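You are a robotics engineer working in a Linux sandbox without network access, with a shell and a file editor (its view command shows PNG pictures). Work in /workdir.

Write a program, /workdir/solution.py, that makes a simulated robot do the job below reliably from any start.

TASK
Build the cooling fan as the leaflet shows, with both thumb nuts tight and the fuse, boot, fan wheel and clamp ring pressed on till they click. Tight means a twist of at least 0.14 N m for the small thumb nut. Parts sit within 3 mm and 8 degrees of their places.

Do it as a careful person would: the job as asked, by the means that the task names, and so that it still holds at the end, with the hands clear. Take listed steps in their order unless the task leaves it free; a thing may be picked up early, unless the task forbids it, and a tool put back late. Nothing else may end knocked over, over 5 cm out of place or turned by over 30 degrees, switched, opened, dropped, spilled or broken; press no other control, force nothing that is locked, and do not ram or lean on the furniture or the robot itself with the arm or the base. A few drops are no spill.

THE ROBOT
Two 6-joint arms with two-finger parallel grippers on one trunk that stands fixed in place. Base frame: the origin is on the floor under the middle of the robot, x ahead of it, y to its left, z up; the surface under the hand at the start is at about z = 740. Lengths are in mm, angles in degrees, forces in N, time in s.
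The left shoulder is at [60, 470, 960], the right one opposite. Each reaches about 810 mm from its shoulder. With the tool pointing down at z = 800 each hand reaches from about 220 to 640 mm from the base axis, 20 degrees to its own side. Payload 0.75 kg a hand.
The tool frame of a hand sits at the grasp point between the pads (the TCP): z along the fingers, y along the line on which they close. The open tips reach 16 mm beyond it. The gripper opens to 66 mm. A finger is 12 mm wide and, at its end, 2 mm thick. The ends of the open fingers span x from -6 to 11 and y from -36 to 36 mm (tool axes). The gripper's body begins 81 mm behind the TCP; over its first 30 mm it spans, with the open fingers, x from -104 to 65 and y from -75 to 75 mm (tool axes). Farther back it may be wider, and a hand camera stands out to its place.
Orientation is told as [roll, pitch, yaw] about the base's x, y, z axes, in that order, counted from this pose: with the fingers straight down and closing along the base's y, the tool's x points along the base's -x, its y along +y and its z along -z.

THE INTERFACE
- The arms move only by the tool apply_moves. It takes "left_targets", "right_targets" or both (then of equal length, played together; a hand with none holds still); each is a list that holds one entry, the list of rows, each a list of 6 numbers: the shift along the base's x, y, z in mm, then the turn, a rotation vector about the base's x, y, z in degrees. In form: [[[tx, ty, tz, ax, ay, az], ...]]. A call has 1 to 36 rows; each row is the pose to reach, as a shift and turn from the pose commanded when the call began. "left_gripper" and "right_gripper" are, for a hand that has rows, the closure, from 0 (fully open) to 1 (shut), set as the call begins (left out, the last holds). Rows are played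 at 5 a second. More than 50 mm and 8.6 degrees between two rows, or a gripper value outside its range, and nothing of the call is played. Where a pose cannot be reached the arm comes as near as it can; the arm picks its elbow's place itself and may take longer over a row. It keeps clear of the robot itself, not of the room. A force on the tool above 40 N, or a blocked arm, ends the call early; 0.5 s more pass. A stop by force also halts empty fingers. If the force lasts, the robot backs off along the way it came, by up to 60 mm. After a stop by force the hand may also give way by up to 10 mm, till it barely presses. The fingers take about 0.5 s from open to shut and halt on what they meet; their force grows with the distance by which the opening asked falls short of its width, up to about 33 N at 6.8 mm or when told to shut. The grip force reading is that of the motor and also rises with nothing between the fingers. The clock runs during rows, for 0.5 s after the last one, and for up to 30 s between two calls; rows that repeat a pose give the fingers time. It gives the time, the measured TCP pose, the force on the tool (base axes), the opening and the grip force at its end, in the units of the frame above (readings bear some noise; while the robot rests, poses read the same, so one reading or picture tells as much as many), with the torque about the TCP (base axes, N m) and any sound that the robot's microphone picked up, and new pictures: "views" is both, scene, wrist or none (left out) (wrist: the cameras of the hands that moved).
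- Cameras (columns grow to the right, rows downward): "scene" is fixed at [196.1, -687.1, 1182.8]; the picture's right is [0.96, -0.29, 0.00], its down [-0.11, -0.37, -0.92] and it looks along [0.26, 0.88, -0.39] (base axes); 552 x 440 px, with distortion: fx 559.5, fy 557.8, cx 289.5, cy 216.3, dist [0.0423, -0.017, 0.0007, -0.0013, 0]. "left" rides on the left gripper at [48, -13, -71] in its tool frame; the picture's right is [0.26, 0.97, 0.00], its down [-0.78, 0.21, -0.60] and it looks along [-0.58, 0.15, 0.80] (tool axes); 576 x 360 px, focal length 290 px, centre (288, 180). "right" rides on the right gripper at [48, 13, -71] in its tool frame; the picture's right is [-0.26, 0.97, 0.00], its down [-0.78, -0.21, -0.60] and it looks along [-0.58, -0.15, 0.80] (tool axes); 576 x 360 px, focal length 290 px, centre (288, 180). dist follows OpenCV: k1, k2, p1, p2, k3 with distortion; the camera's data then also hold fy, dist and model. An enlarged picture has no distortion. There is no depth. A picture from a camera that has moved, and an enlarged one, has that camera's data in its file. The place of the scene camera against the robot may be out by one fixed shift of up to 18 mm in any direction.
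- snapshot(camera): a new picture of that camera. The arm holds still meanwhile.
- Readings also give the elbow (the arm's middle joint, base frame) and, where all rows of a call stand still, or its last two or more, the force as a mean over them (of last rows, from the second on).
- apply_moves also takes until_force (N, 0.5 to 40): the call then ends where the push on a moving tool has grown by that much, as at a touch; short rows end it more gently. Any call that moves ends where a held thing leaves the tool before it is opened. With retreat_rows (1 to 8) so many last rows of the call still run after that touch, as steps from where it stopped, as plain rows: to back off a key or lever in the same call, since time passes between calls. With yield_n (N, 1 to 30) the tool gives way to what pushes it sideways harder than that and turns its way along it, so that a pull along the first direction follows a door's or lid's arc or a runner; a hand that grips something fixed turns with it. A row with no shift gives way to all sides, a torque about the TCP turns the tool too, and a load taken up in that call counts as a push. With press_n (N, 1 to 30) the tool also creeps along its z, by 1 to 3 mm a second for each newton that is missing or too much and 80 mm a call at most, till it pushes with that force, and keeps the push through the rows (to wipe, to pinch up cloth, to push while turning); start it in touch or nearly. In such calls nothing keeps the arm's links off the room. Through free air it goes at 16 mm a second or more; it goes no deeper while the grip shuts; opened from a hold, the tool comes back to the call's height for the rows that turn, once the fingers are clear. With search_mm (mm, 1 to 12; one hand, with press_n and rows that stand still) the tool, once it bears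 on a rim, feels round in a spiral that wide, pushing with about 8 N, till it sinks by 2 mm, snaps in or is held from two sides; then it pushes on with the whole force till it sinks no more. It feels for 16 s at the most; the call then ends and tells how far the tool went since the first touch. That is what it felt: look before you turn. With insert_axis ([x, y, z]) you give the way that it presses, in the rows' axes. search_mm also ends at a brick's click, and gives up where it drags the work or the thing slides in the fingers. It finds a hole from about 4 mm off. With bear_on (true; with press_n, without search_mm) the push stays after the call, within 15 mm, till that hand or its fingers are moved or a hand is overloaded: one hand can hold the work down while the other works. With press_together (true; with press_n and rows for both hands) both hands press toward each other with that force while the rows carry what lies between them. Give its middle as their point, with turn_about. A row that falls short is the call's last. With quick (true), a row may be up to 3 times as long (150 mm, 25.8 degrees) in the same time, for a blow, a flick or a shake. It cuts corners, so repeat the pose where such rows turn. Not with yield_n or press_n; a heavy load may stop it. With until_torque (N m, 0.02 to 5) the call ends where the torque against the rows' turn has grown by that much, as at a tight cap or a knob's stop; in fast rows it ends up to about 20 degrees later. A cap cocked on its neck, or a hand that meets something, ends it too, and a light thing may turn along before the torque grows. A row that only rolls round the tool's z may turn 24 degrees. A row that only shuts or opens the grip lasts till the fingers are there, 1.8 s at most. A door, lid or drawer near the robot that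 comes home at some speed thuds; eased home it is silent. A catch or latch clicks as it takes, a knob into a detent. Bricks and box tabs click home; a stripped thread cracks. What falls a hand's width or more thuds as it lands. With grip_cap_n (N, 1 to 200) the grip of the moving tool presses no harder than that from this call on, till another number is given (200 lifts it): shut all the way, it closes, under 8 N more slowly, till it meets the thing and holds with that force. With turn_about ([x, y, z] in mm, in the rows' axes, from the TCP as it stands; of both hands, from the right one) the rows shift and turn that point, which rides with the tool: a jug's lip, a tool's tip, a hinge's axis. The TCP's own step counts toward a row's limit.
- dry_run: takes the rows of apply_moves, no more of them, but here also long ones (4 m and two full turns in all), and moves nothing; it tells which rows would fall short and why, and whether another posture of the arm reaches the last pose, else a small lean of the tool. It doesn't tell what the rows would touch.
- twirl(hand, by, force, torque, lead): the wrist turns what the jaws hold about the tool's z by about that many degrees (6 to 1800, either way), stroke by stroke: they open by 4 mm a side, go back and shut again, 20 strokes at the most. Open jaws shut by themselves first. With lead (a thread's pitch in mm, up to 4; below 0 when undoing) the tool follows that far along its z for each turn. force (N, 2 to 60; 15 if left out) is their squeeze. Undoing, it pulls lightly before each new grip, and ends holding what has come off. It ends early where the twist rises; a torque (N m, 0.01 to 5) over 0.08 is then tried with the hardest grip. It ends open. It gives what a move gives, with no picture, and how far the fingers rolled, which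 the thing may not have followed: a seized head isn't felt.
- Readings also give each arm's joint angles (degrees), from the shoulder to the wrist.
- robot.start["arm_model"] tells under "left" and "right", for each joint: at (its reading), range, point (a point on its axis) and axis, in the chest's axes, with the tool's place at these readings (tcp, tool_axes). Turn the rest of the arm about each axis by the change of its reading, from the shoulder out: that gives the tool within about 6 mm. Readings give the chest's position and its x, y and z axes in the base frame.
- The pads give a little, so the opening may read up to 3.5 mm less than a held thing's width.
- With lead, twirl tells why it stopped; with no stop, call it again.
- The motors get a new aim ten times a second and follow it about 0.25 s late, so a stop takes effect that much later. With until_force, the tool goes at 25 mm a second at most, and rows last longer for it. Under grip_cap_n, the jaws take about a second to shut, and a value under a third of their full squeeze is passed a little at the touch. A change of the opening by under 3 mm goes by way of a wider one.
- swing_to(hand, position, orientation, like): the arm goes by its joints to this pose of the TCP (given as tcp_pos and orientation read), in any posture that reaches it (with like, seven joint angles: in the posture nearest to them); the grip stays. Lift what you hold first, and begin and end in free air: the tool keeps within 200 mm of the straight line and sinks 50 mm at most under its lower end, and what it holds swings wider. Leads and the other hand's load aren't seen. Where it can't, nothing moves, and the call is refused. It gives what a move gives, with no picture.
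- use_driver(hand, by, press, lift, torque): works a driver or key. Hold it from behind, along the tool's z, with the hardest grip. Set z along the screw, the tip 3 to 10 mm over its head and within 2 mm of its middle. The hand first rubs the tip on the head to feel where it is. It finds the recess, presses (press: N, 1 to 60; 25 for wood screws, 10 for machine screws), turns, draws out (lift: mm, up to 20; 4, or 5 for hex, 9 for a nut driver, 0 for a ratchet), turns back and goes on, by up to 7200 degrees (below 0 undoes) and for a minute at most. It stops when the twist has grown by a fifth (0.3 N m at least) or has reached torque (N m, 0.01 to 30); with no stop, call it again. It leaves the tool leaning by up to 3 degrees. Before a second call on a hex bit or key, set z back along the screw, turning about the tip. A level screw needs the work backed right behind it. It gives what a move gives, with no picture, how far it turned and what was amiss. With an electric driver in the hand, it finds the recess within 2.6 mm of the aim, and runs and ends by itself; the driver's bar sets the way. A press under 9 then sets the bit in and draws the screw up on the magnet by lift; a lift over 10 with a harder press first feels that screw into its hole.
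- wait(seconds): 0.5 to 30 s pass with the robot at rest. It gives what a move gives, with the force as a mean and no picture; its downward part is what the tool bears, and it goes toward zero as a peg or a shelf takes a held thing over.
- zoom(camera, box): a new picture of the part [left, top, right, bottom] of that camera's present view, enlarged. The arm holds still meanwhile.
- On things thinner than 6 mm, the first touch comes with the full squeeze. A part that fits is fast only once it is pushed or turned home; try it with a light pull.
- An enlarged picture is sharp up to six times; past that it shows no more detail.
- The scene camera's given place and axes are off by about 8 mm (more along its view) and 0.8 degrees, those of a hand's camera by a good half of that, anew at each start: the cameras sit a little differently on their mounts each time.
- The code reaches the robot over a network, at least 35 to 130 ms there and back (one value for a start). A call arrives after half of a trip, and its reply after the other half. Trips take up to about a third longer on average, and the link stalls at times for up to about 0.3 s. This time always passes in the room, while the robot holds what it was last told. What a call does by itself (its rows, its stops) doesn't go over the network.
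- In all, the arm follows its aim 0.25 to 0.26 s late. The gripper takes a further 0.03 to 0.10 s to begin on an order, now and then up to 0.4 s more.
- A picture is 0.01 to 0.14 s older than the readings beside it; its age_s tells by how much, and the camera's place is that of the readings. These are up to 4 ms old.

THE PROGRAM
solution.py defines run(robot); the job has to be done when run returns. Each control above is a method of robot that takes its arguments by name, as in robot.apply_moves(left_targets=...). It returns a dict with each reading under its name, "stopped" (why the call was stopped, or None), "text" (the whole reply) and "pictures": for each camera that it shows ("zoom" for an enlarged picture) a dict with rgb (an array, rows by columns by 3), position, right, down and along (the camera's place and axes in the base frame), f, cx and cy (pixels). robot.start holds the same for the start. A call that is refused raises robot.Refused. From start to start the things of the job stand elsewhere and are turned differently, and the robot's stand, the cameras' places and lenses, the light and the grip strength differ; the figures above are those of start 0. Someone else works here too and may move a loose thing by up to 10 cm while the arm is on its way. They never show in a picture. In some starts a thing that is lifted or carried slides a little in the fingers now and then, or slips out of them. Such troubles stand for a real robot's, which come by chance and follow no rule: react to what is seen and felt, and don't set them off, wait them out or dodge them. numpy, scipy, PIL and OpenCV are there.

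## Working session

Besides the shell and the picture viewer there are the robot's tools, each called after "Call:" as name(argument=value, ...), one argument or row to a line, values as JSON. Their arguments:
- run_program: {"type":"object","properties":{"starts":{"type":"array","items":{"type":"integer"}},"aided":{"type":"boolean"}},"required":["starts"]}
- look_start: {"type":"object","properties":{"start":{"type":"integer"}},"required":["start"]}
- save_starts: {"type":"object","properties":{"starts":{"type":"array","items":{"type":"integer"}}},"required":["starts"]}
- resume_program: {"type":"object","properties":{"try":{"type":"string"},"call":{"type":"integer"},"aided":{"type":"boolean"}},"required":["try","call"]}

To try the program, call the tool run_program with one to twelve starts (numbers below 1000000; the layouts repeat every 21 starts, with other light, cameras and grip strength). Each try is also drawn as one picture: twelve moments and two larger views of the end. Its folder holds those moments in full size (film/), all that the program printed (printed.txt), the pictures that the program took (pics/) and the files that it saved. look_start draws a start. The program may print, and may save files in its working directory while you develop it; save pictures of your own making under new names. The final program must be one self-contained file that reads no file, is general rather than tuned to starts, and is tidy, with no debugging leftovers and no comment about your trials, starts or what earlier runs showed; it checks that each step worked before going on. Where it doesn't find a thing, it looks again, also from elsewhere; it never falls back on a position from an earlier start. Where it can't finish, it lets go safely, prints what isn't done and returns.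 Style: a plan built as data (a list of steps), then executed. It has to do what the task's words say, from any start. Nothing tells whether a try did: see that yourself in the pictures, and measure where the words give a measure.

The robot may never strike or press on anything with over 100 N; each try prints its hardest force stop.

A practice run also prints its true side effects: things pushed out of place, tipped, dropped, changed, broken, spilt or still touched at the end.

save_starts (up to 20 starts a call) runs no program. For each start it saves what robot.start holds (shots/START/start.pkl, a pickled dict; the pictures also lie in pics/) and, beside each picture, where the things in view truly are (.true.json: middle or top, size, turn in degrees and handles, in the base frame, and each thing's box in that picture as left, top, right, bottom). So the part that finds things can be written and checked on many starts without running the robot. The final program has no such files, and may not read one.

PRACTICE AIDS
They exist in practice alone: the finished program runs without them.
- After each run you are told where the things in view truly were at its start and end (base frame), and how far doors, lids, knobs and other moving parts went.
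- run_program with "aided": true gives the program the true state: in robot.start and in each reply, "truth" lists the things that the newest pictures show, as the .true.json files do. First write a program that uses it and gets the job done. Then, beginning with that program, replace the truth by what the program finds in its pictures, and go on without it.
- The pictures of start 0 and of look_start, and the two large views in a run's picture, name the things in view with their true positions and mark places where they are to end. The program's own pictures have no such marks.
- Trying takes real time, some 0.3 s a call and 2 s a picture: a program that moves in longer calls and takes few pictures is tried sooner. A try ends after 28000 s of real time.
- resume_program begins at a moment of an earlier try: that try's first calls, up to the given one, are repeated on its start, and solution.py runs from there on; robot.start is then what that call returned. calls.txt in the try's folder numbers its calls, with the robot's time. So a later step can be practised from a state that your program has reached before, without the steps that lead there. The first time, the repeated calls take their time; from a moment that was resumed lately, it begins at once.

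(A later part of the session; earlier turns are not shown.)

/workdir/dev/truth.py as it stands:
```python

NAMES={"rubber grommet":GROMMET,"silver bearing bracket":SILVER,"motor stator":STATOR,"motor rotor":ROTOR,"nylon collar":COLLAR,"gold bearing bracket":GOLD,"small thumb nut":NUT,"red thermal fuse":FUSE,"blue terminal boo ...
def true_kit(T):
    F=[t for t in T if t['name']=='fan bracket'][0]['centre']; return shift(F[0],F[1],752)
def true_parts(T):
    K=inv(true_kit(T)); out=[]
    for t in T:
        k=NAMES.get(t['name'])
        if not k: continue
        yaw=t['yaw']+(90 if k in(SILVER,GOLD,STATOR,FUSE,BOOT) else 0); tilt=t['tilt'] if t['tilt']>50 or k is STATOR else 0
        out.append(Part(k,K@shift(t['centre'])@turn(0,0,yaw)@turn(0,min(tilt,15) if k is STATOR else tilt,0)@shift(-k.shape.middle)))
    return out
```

```bash
cd /workdir; cat build.sh; wc -l src/*.py dev/harness.py dev/truth.py; awk 'length>130 {print FILENAME": "FNR": "$0}' src/*.py; head -30 src/10_geom.py
```

```text
#!/bin/sh
# build.sh [extra dev files...] -> solution.py
cd /workdir && cat src/*.py "$@" > solution.py && python -m py_compile solution.py && wc -l solution.py
    99 src/10_geom.py
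   177 src/20_shape.py
   207 src/30_parts.py
    87 src/35_hand.py
   238 src/40_vision.py
   310 src/50_arm.py
   329 src/60_world.py
   238 src/65_plan.py
   370 src/70_find.py
   271 src/75_take.py
    78 src/78_bench.py
   232 src/80_skills.py
    79 src/85_nuts.py
    89 src/90_run.py
   195 dev/harness.py
    12 dev/truth.py
  3011 total
src/40_vision.py: 180:                 views.append((picture, drawn, scale, np.kron(which, np.c_[(outward * drawn.normals).sum(1), scale * drawn.normals]),
src/50_arm.py: 264:             self.ordered = self.ordered + 0.35 * np.clip(self.joints - last - slack + np.clip(slack, -friction, friction), -0.8, 0.8)
src/60_world.py: 177:             arm.learn(inv(fit.pose) @ before, to_hand @ np.linalg.inv(fit.information) @ to_hand.T + np.linalg.inv(sureness(0.1, 0.06)))
src/60_world.py: 280:     steps = np.array(list(itertools.product((0, -2, 2), (0,) if arm.is_overloaded else (0, -2, 2), (0, -3, 3), [0], (0, -4, 4), [0])))
src/65_plan.py: 174:         likely = (tools[..., 2, 2] < (-0.25 if index == seat else -0.5)) & (abs(tools[..., 2, 1]) < (0.75 if index == 0 else 0.25))
src/65_plan.py: 213:             return Move(world.arms[keys[0][1]], holds[keys[0][2]], start, end, openings[keys[0]], keys[1][0] == seat, openings[keys[1]])
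src/70_find.py: 33:     guesses = [shift(x, y, 0) @ turn(0, 0, yaw) for x in range(-120, 121, 60) for y in range(-280, 281, 70) for yaw in range(-8, 9, 4)]
src/70_find.py: 194:     match = np.average([np.log(0.04 + np.percentile(group, 65)) for group in groups], weights=[len(group) ** 0.5 for group in groups])
src/70_find.py: 241:     gaps = np.min([part.cloud[:, 2] - TABLE, *[shape.distance(apply(inv(pose), part.cloud)) for shape, pose in world.screens(but)]], 0)
src/70_find.py: 257:             slid = sorted(((match * colour_match(shape, pose, picture, screens), pose) for match, pose in slid[:4 + 4 * is_small]),
src/70_find.py: 346:         fits = [refit(world, part, [view], 5, Fit(part.pose, information=sureness(3, 3))) for view in views if view.scale(part.middle) > 1.7]
src/75_take.py: 16:         if part.slot_seen or angle_between((pose @ end)[:3, 2], points[0] - picture.eye) > 62 or not picture.shows(points, screens).all():
src/80_skills.py: 206:     part = min(parts, key=lambda part: (not world.holder(part), len(part.failed_grips) // 2, norm(part.middle - step.seat[:3, 3])))
import contextlib
import copy
import functools
import itertools
import re
from dataclasses import dataclass, field, replace

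import cv2
import numpy as np
from scipy.linalg import block_diag
from scipy.spatial import ConvexHull, cKDTree
from scipy.spatial.transform import Rotation

# ---------------------------------------------------------------------------
# Poses: 4 x 4 matrices, in mm and degrees
# ---------------------------------------------------------------------------

UP = np.array([0.0, 0.0, 1.0])


def unit(v):
    v = np.asarray(v, float)
    return v / (np.linalg.norm(v, axis=-1, keepdims=True) + 1e-12)


def norm(v):
    return float(np.linalg.norm(v))


def wrap(angle, period=360.0):
```

```bash
cd /workdir; cat dev/harness.py; cat src/85_nuts.py
```

```text
# ======== dev harness ========
import pickle,os,time,glob,traceback
np.set_printoptions(precision=2,suppress=True,linewidth=200)
_LOG=open('log.txt','w'); _S=dict(n=0,n0=0,clock=0,img=0,t0=time.time(),world=None,truth=[],step=0,last=None)
def log(*a): print('[%d %.0f %.0f]'%(_S['n']+_S['n0'],_S['clock'],time.time()-_S['t0']),*a,file=_LOG,flush=True)
class Abort(BaseException): pass
class Proxy:
    def __init__(s,r): s._r=r; s.start=r.start; s.Refused=r.Refused
    def __getattr__(s,k):
        f=getattr(s._r,k)
        def g(**kw):
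            if os.path.exists('/tmp/abort') or os.path.exists('abort'): raise Abort()
            _S['n']+=1; t=time.time(); r=f(**kw); _S['clock']=r.get('clock',_S['clock']); kk='pic' if k in('zoom','snapshot') else 'sim'; _S[kk]=_S.get(kk,0)+time.time()-t
            if r.get('truth'): _S['truth']=r['truth']
            if k not in('zoom','snapshot'):
                extra=[l for l in r['text'].split('\n') if not l.startswith(('clock','left_','right_','chest','left joints','right joints','stops so far'))]
                if extra: log('   TEXT',k,extra)
            return r
        return g
def overlay(pic,items):
    im=(255*(pic.rgb/255.)**.7).astype(np.uint8)
    for sh,pose,col,scr in items:
        for p in trace(sh,pose,pic,scr).pixels: cv2.circle(im,(int(p[0]*16),int(p[1]*16)),12,col,-1,cv2.LINE_AA,4)
    if im.shape[1]>576:
        c=np.clip(pic.project(items[0][1][:3,3]),(288,180),pic.size-(288,180)).astype(int); im=im[c[1]-180:c[1]+180,c[0]-288:c[0]+288]
    return im
def keep(tag,ims):
    os.makedirs('o',exist_ok=True); _S['img']+=1
    cv2.imwrite('o/%03d_%s.jpg'%(_S['img'],tag.replace(' ','_')),np.hstack(ims)[...,::-1],[1,90]); return 'o%03d'%_S['img']
def wrapf(owner,name):
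    def deco(w):
        f=owner[name] if isinstance(owner,dict) else getattr(owner,name)
        g=lambda *a,**k: w(f,*a,**k)
        owner.__setitem__(name,g) if isinstance(owner,dict) else setattr(owner,name,g)
    return deco
def ps(T): return '%s tilt %.0f %s yaw %.1f'%(T[:3,3].round(1),tilt_of(T),np.degrees(T[:2,2]).round(1),heading(T[:3,0]))
def slim(p):
    q=copy.copy(p); q.smooth=None; q.fields={}; q.screens=[]; d=dict(q.__dict__); d['rgb']=cv2.imencode('.jpg',p.rgb,[1,98,cv2.IMWRITE_JPEG_SAMPLING_FACTOR,cv2.IMWRITE_JPEG_SAMPLING_FACTOR_444])[1]; return d
G=globals()
def near_truth(part,pose):
    w=_S['world']; F=[t for t in _S['truth'] if NAMES.get(t['name']) is part.kind]
    if not F or 'kit' not in _S: return ''
    mid=apply(pose,part.shape.middle); t=min(F,key=lambda t:norm(apply(_S['kit'],t['centre'])-mid))
    return 'TRUE d%s T%d Y%d z%s'%((mid-apply(_S['kit'],t['centre'])).round(),t['tilt'],t['yaw'],np.array(t['foot_top_z'])-752)
def flush_fit():
    if _S['last']:
        world,part,pictures,b,r,st=_S['last']; _S['last']=None; scr=[(world.bench,np.eye(4))]+world.solids(part)
        o=keep(part.kind.name,[overlay(p,[(part.shape,r.pose,(255,0,255),scr),(BASE,world.base,(0,255,255),world.solids())]) for p in pictures])
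        pickle.dump(dict(pics=[slim(p) for p in pictures],before=b,after=r.pose,state=st,kind=part.kind.name,part=world.parts.index(part) if part in world.parts else None),open('o/%s.pkl'%o[1:],'wb'))
        log(' refit',o,part.kind.name,'sc %.2f sh %.2f gr %.1f'%(r.score,r.share,100*r.grown),ps(r.pose),'moved',difference(part.kind.twin(r.pose,b),b).round(1),near_truth(part,r.pose))
@wrapf(G,'refit')
def _(f,world,part,pictures,reach,prior):
    b=part.pose; r=f(world,part,pictures,reach,prior); L=_S['last']
    if L and (L[1] is not part or L[2][0] is not pictures[0]): flush_fit(); L=None
    if not L or r.score>L[4].score: _S['last']=(world,part,pictures,b,r,L[5] if L else copy.deepcopy(state_of(world)))
    return r
@wrapf(Arm,'call')
def _(f,arm,*a,**k): flush_fit(); return f(arm,*a,**k)
@wrapf(World,'take_bearings')
def _(f,world,arm,pictures,*a):
    b=arm.pose; r=f(world,arm,pictures,*a); log('  bearings',arm.name,r and '%.2f'%r.score,difference(arm.pose,b)); return r
@wrapf(World,'track_base')
def _(f,world,*a):
    b=world.base; f(world,*a)
    if norm(difference(world.base,b))>1.5: log('BASE MOVED',world.base[:2,3].round(1),'%.1f'%heading(world.base[:3,0]))
@wrapf(World,'lose')
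def _(f,world,part): flush_fit(); log('LOST',part.kind.name,part.middle.round()); f(world,part)
@wrapf(Arm,'edge_toward')
def _(f,arm,goal,point,weights,touching=False,push=0):
    f(arm,goal,point,weights,touching,push); P=arm.pose@point; log('    edge',P[:3,3].round(1),difference(P,goal)[3:].round(1),'p%.0f F'%push,arm.force.round().astype(int),arm.width)
_REC=open('rec.pkl','wb')
@wrapf(Arm,'follow')
def _(f,arm,path,width=None,touching=False,strain=0.0,**k):
    b=dict(n=_S['n'],arm=arm.name,q0=arm.joints,o0=arm.ordered,path=np.array(path),touching=touching,strain=strain,part=arm.part and arm.part.kind.name)
    f(arm,path,width,touching,strain,**k); pickle.dump(dict(b,q1=arm.joints,o1=arm.ordered,w=arm.width,F=arm.force,T=arm.torque),_REC); _REC.flush()
    if k.get('quick') and width==0: log('   stroke w',arm.width,'T',arm.torque,'F',arm.force.round(),(arm.pose@PADS)[:3,3].round(1))
@wrapf(G,'wiggle')
def _(f,arm,push):
    f(arm,push); log('    wiggle',(arm.pose@arm.held)[:3,3].round(1),'p%.0f F'%push,arm.force.round().astype(int),arm.width)
@wrapf(Arm,'glide')
def _(f,arm,goal,*a,**k):
    f(arm,goal,*a,**k); log('    glide',goal[:3,3].round(1),'miss',difference(arm.pose,goal).round(1),'F',arm.force.round())
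@wrapf(Arm,'grip')
def _(f,arm,width,*a,**k):
    b=arm.pose; f(arm,width,*a,**k); log('  grip %.1f ->'%width,arm.width,arm.reply[arm.name+'_grasp_force'],'moved',difference(arm.pose,b).round(1))
@wrapf(G,'travel')
def _(f,world,arm,goal,*a,**k):
    r=f(world,arm,goal,*a,**k); log('  travel',arm.name,goal.round(),r); return r
@wrapf(G,'plan_move')
def _(f,world,part,*a,**k):
    flush_fit(); t=time.time(); m=f(world,part,*a,**k)
    if not m: log('PLAN NONE',part.kind.name,ps(part.pose)); pickle.dump(state_of(world),open('noway%d.pkl'%_S['n'],'wb')); return m
    p,q=m.start@m.hold.pose,m.end@m.hold.pose
    log('PLAN',part.kind.name,part.middle.round(),'T%.0f'%tilt_of(part.pose),m.arm.name,m.hold.pinch.point,'az %d lean %d'%(heading(p[:3,2]),180-tilt_of(p)),'->',m.end[:3,3].round(),'T%.0f'%tilt_of(m.end),'az %d lean %d'%(heading(q[:3,2]),180-tilt_of(q)),m.arm.joints_for(q).round(),m.let_go,'%.1fs'%(time.time()-t)); return m
@wrapf(G,'find_parts')
def _(f,world,pictures,*a):
    flush_fit(); b=list(world.parts); st=copy.deepcopy(state_of(world)); f(world,pictures,*a)
    pickle.dump(dict(state=st,pics=[dict(slim(p),scr=[s[1] for s in p.screens]) for p in pictures]),open('survey%d.pkl'%_S['n'],'wb'))
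    log('FOUND','; '.join('%s %s T%.0f'%(p.kind.name,p.middle.round(),tilt_of(p.pose)) for p in world.parts if p not in b),'MISSING',[k.name for k in missing(world)])
@wrapf(G,'confirm')
def _(f,world,part,alike):
    n=len(world.parts); f(world,part,alike); log('CONFIRM',part.kind.name,part.middle.round(),len(world.parts)>n,_S.get('af'))
@wrapf(G,'identify')
def _(f,*a):
    r=f(*a); _S['af']='%.2f %s'%(r[0].score,r[1].name); return r
@wrapf(G,'read_slot')
def _(f,part,pose,picture,screens):
    r=f(part,pose,picture,screens); flush_fit(); log(' slot',part.slot_seen,rotvec(r).round()); return r
for _n in ('check_seat','inspect','measure_load','bed_down'):
    def _w(f,*a,_n=_n,**k):
        try: r=f(*a,**k)
        finally: flush_fit()
        if r is not True and r is not np.True_: log(' '+_n,'->',r)
        return r
    wrapf(G,_n)(_w)
@wrapf(G,'plan_tamp')
def _(f,*a):
    arm,p=f(*a); log('TAMP',arm.name,'az %d lean %d'%(heading(p[:3,2]),180-tilt_of(p))); return arm,p
def nut_yaws(world):
    r=world.robot.snapshot(camera='scene'); log('NUTS',[(round(t['centre'][1]),t['yaw'],t['foot_top_z'][0]) for t in r.get('truth') or [] if NAMES.get(t['name']) is NUT])
@wrapf(G,'plan_strokes')
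def _(f,*a):
    arm,p=f(*a); log('STROKES',arm.name,len(p),'az %d..%d lean %d'%(heading(p[0][:3,2]),heading(p[-1][:3,2]),180-tilt_of(p[0]))); return arm,p
@wrapf(G,'recover')
def _(f,world):
    import sys; flush_fit(); e=sys.exc_info()[1]; log('TROUBLE',repr(e),[x.name for x in traceback.extract_tb(e.__traceback__) if x.name not in('_','<lambda>','_w')] if e else '')
    _S['troubles']=_S.get('troubles',0)+1
    if _S['troubles']>MAX_TROUBLES: raise Abort()
    f(world)
MAX_TROUBLES=14; STOP_AT=99
def state_of(w):
    return dict(base=w.robot_base,fan=w.base,parts=[(p.kind.name,{k:v for k,v in p.__dict__.items() if k!='kind'}) for p in w.parts],last_seen={k.name:v for k,v in w.last_seen.items()},kit=_S.get('kit'),
      arms=[({k:v for k,v in a.__dict__.items() if k not in('robot','other','part','lens','reply','pinch')},w.parts.index(a.part) if a.part in w.parts else None,a.part.kind.pinches.index(a.pinch) if a.part else None) for a in w.arms])
def set_state(w,st):
    K={k.name:k for k in KIT}
    w.assembly=list(BASE.pieces); w.place_base(st['fan']); w.robot_base=st['base']; w.parts=[Part(K[n],**{k:v for k,v in d.items() if k in Part.__dataclass_fields__}) for n,d in st['parts']]; w.last_seen={K[k]:v for k,v in st['last_seen'].items()}
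    for p in w.parts:
        if p.is_landmark: w.build_in(p,min((s.seat for s in PLAN if s.kind is p.kind),key=lambda s:norm(apply(w.base@s,p.shape.middle)-p.middle)))
    for a,(d,i,j) in zip(w.arms,st['arms']):
        a.__dict__.update(d); a.part=None if i is None else w.parts[i]; a.pinch=a.part and a.part.kind.pinches[j]
def ckey(r): return '/workdir/ckpt/%s_%s_%s.pkl'%(r['clock'],'_'.join(map(str,r['left_tcp_pos'])),'_'.join(map(str,r['right_tcp_pos'])))
def checkpoint(w,tag):
    w.pause(); os.makedirs('/workdir/ckpt',exist_ok=True); pickle.dump((state_of(w),tag,_S['n']+_S['n0']),open(ckey(w.arms[0].reply),'wb')); log(' CHECKPOINT',tag)
def restore(w):
    v=lambda f:np.array(os.path.basename(f)[:-4].split('_'),float)
    f=min(glob.glob('/workdir/ckpt/*.pkl'),key=lambda f:(max(norm(v(f)-v(ckey(w.robot.start))),.6),-os.path.getmtime(f)))
    st,tag,_S['n0']=pickle.load(open(f,'rb')); set_state(w,st); log('RESTORED',tag,'off by %.1f'%norm(v(f)-v(ckey(w.robot.start))))
    if st['kit'] is not None: _S['kit']=st['kit']
    return tag
PROBE=True
def probe(world,step):
    seat=world.base@step.seat; nut=min((p for p in world.parts if p.kind is NUT),key=lambda p:norm(p.middle-seat[:3,3]))
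    def yaw():
        c=apply(inv(world.robot_base),nut.middle); T=[t for t in world.robot.snapshot(camera=arm.name).get('truth') or [] if NAMES.get(t['name']) is NUT and norm(np.array(t['centre'][:2])-c[:2])<30]
        return round(T[0]['yaw']) if T else None
    arm,arc=plan_strokes(world,nut,seat); tools=placed(seat,nut.pose[:3,3])@arc; k=min(len(arc)-1,12); out=[]
    arm.glide(tools[0],10); arm.settle(tools[0]@PADS,PADS,1.8,2); J=arm.joints_for(tools[:k+1]); arm.follow(joint_path(J,110),NUT_OPENING,quick=True)
    y0=yaw(); arm.follow([arm.joints,arm.joints,*joint_path(J[::-1],110)],0,True,quick=True); out.append('y%s'%yaw())
    for f in np.arange(.5,k+.01,.5):
        arm.follow([[np.interp(f,np.arange(k+1),c) for c in J.T]],touching=True); out.append('%d'%round(100*arm.torque[2]))
        if f%2==0: out.append('y%s'%yaw())
    log('PROBE',arm.name,'grip %.0f'%arm.squeeze,'tight',y0,*out)
    arm.follow([arm.joints,*joint_path(J[::-1],110)],NUT_OPENING,quick=True); arm.glide(backed(arm.pose,HOVER))
def logged(step,i):
    def action(world,s):
        if i: checkpoint(world,i)
        r=step.action(world,s)
        if step.action is tighten:
            if PROBE: probe(world,step); step.action(world,s)
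            nut_yaws(world)
        return r
    return replace(step,action=action)
def dev_world(robot):
    robot=Proxy(robot)
    if robot.start['clock']>0: robot.start['pictures']=pickle.load(open('/workdir/shots/0/start.pkl','rb'))['pictures']
    w=_S['world']=World(robot)
    if robot.start['clock']>0: return w,restore(w)
    if any(t['name']=='fan bracket' for t in robot.start.get('truth') or []): _S['kit']=inv(true_kit(robot.start['truth']))
    return w,0
def dev_steps(): return PLAN
@wrapf(G,'plan_drag')
def _(f,world):
    r=f(world); log('DRAG over %.0f'%overreach(world,world.base),r[0] and r[0].name,r[1].round(),'base',world.base[:2,3].round(1),'%.1f'%heading(world.base[:3,0])); return r
def run(robot):
    w,first=dev_world(robot)
    try:
        for i,step in list(enumerate(dev_steps()))[first:STOP_AT]:
            log('STEP',i,step.task); t=carry_out(w,logged(step,i))
            if t: log('GIVING UP',t); print('giving up',step.task,t); break
        else: log('BUILT'); print('built')
        withdraw(w)
    except Abort: print('aborted at',step.task)
    except Exception: log(traceback.format_exc()); raise
    finally: log('END sim %.0f pic %.0f cpu %.0f'%(_S.get('sim',0),_S.get('pic',0),time.process_time()))

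# ---------------------------------------------------------------------------
# Running a nut down: the hand swings about the stud, stroke by stroke
# ---------------------------------------------------------------------------

KNURL = NUT.pinches[0]
NUT_OPENING = KNURL.width + 7
STROKE_STEP = 7.5
PITCH = 0.8
THREAD = 360 * 5 / PITCH
TIGHT = 0.14
TWIST_NOISE = 0.06


def plan_strokes(world, part, seat):
    """The arm and the tool poses, in the seated nut's frame, of the best clockwise stroke."""
    cloud, options = world.obstacles(part), []
    cloud = cloud[cloud[:, 2] > 40]
    for arm, lean in itertools.product(world.arms, range(0, 66, 5)):
        arc = np.array([shift(KNURL.point) @ leaning(azimuth, lean) @ inv(PADS) for azimuth in np.arange(360, 0, -STROKE_STEP)])
        joints = arm.joints_for(seat @ arc)
        free = (joint_margin(joints) > 6) & (abs(joints - np.roll(joints, 1, 0)).max(1) < 2 * STROKE_STEP)
        free[free] = [min(gap(arm.shape(NUT_OPENING), seat @ tool, cloud)) > 2 for tool in arc[free]]
        for usable, run in itertools.groupby(np.tile(np.arange(len(arc)), 2), free.__getitem__):
            run = list(run)
            spare = max(len(run) - 25, 0)
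            run = run[spare // 2:len(run) - (spare + 1) // 2]
            if usable and len(run) > 3:
                options.append((len(run) * (1 - lean / 160), arm, arc[run]))
    if not options:
        raise Trouble("there is no room to turn the nut")
    return max(options, key=lambda option: option[0])[1:]


def tighten(world, step):
    """Turn a nut till it is seen to be down and felt to be stiff. The fingers slip on it well over the twist that is asked for.

    The twist is felt where a stroke ends, which the last strokes do at different places on the knurl.
    """
    seat = world.base @ step.seat
    nut = min((part for part in world.parts if part.kind is NUT), key=lambda part: norm(part.middle - seat[:3, 3]))
    arm, arc = plan_strokes(world, nut, seat)
    twists = []

    def tools():
        return placed(seat, nut.pose[:3, 3]) @ arc

    def look():
        pictures = world.look((arm, nut.cloud, 15))
        on_stud = placed(seat, np.r_[(world.base @ step.seat)[:2, 3], nut.pose[2, 3]])
        fit = refit(world, nut, pictures, 3, Fit(on_stud, information=sureness((0.5, 0.5, 1), 0.3)))
        if fit.score < 0.36 or norm((fit.pose - on_stud)[:2, 3]) > 2.5:
            raise Trouble("the thumb nut isn't seen on its stud")
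        nut.pose = fit.pose

    make_way(world, arm.other)
    travel(world, arm, arm.joints_for(backed(tools()[0], HOVER)), NUT_OPENING)
    look()
    arm.glide(tools()[0], 10)
    while nut.turned < 2.5 * THREAD:
        is_down = nut.pose[2, 3] - seat[2, 3] < 1.5
        sweep = len(arc) - 1 - is_down * (len(twists) % 3)
        arm.settle(tools()[0] @ PADS, PADS, 1.8, 2, np.array([1, 1, 0.7, 0.2, 0.2, 0.1]))
        joints = arm.joints_for(tools()[:sweep + 1])
        arm.follow([arm.joints, arm.joints, *joint_path(joints, 110)], 0, True, quick=True)
        if abs(arm.width - KNURL.width + 1) > 2.5:
            raise Trouble("the fingers missed the thumb nut")
        twists.append(arm.torque[2])
        nut.turned += sweep * STROKE_STEP
        nut.pose = upright(nut.pose, max(nut.pose[2, 3] - PITCH * sweep * STROKE_STEP / 360, seat[2, 3]))
        count, stiff = (5, TIGHT + TWIST_NOISE) if nut.turned < THREAD + 720 else (12, TIGHT)
        is_tight = is_down and sum(twist > stiff for twist in twists[-count:]) > 2 and twists[-1] > stiff
        arm.follow([*[arm.joints] * (6 if is_tight else 1), *joint_path(joints[::-1], 110)], NUT_OPENING, quick=True)
        if is_tight:
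            arm.glide(backed(arm.pose, HOVER))
            return True
        if len(twists) % 4 == 0:
            look()
    raise Trouble("the thumb nut doesn't get tight", np.inf)
```

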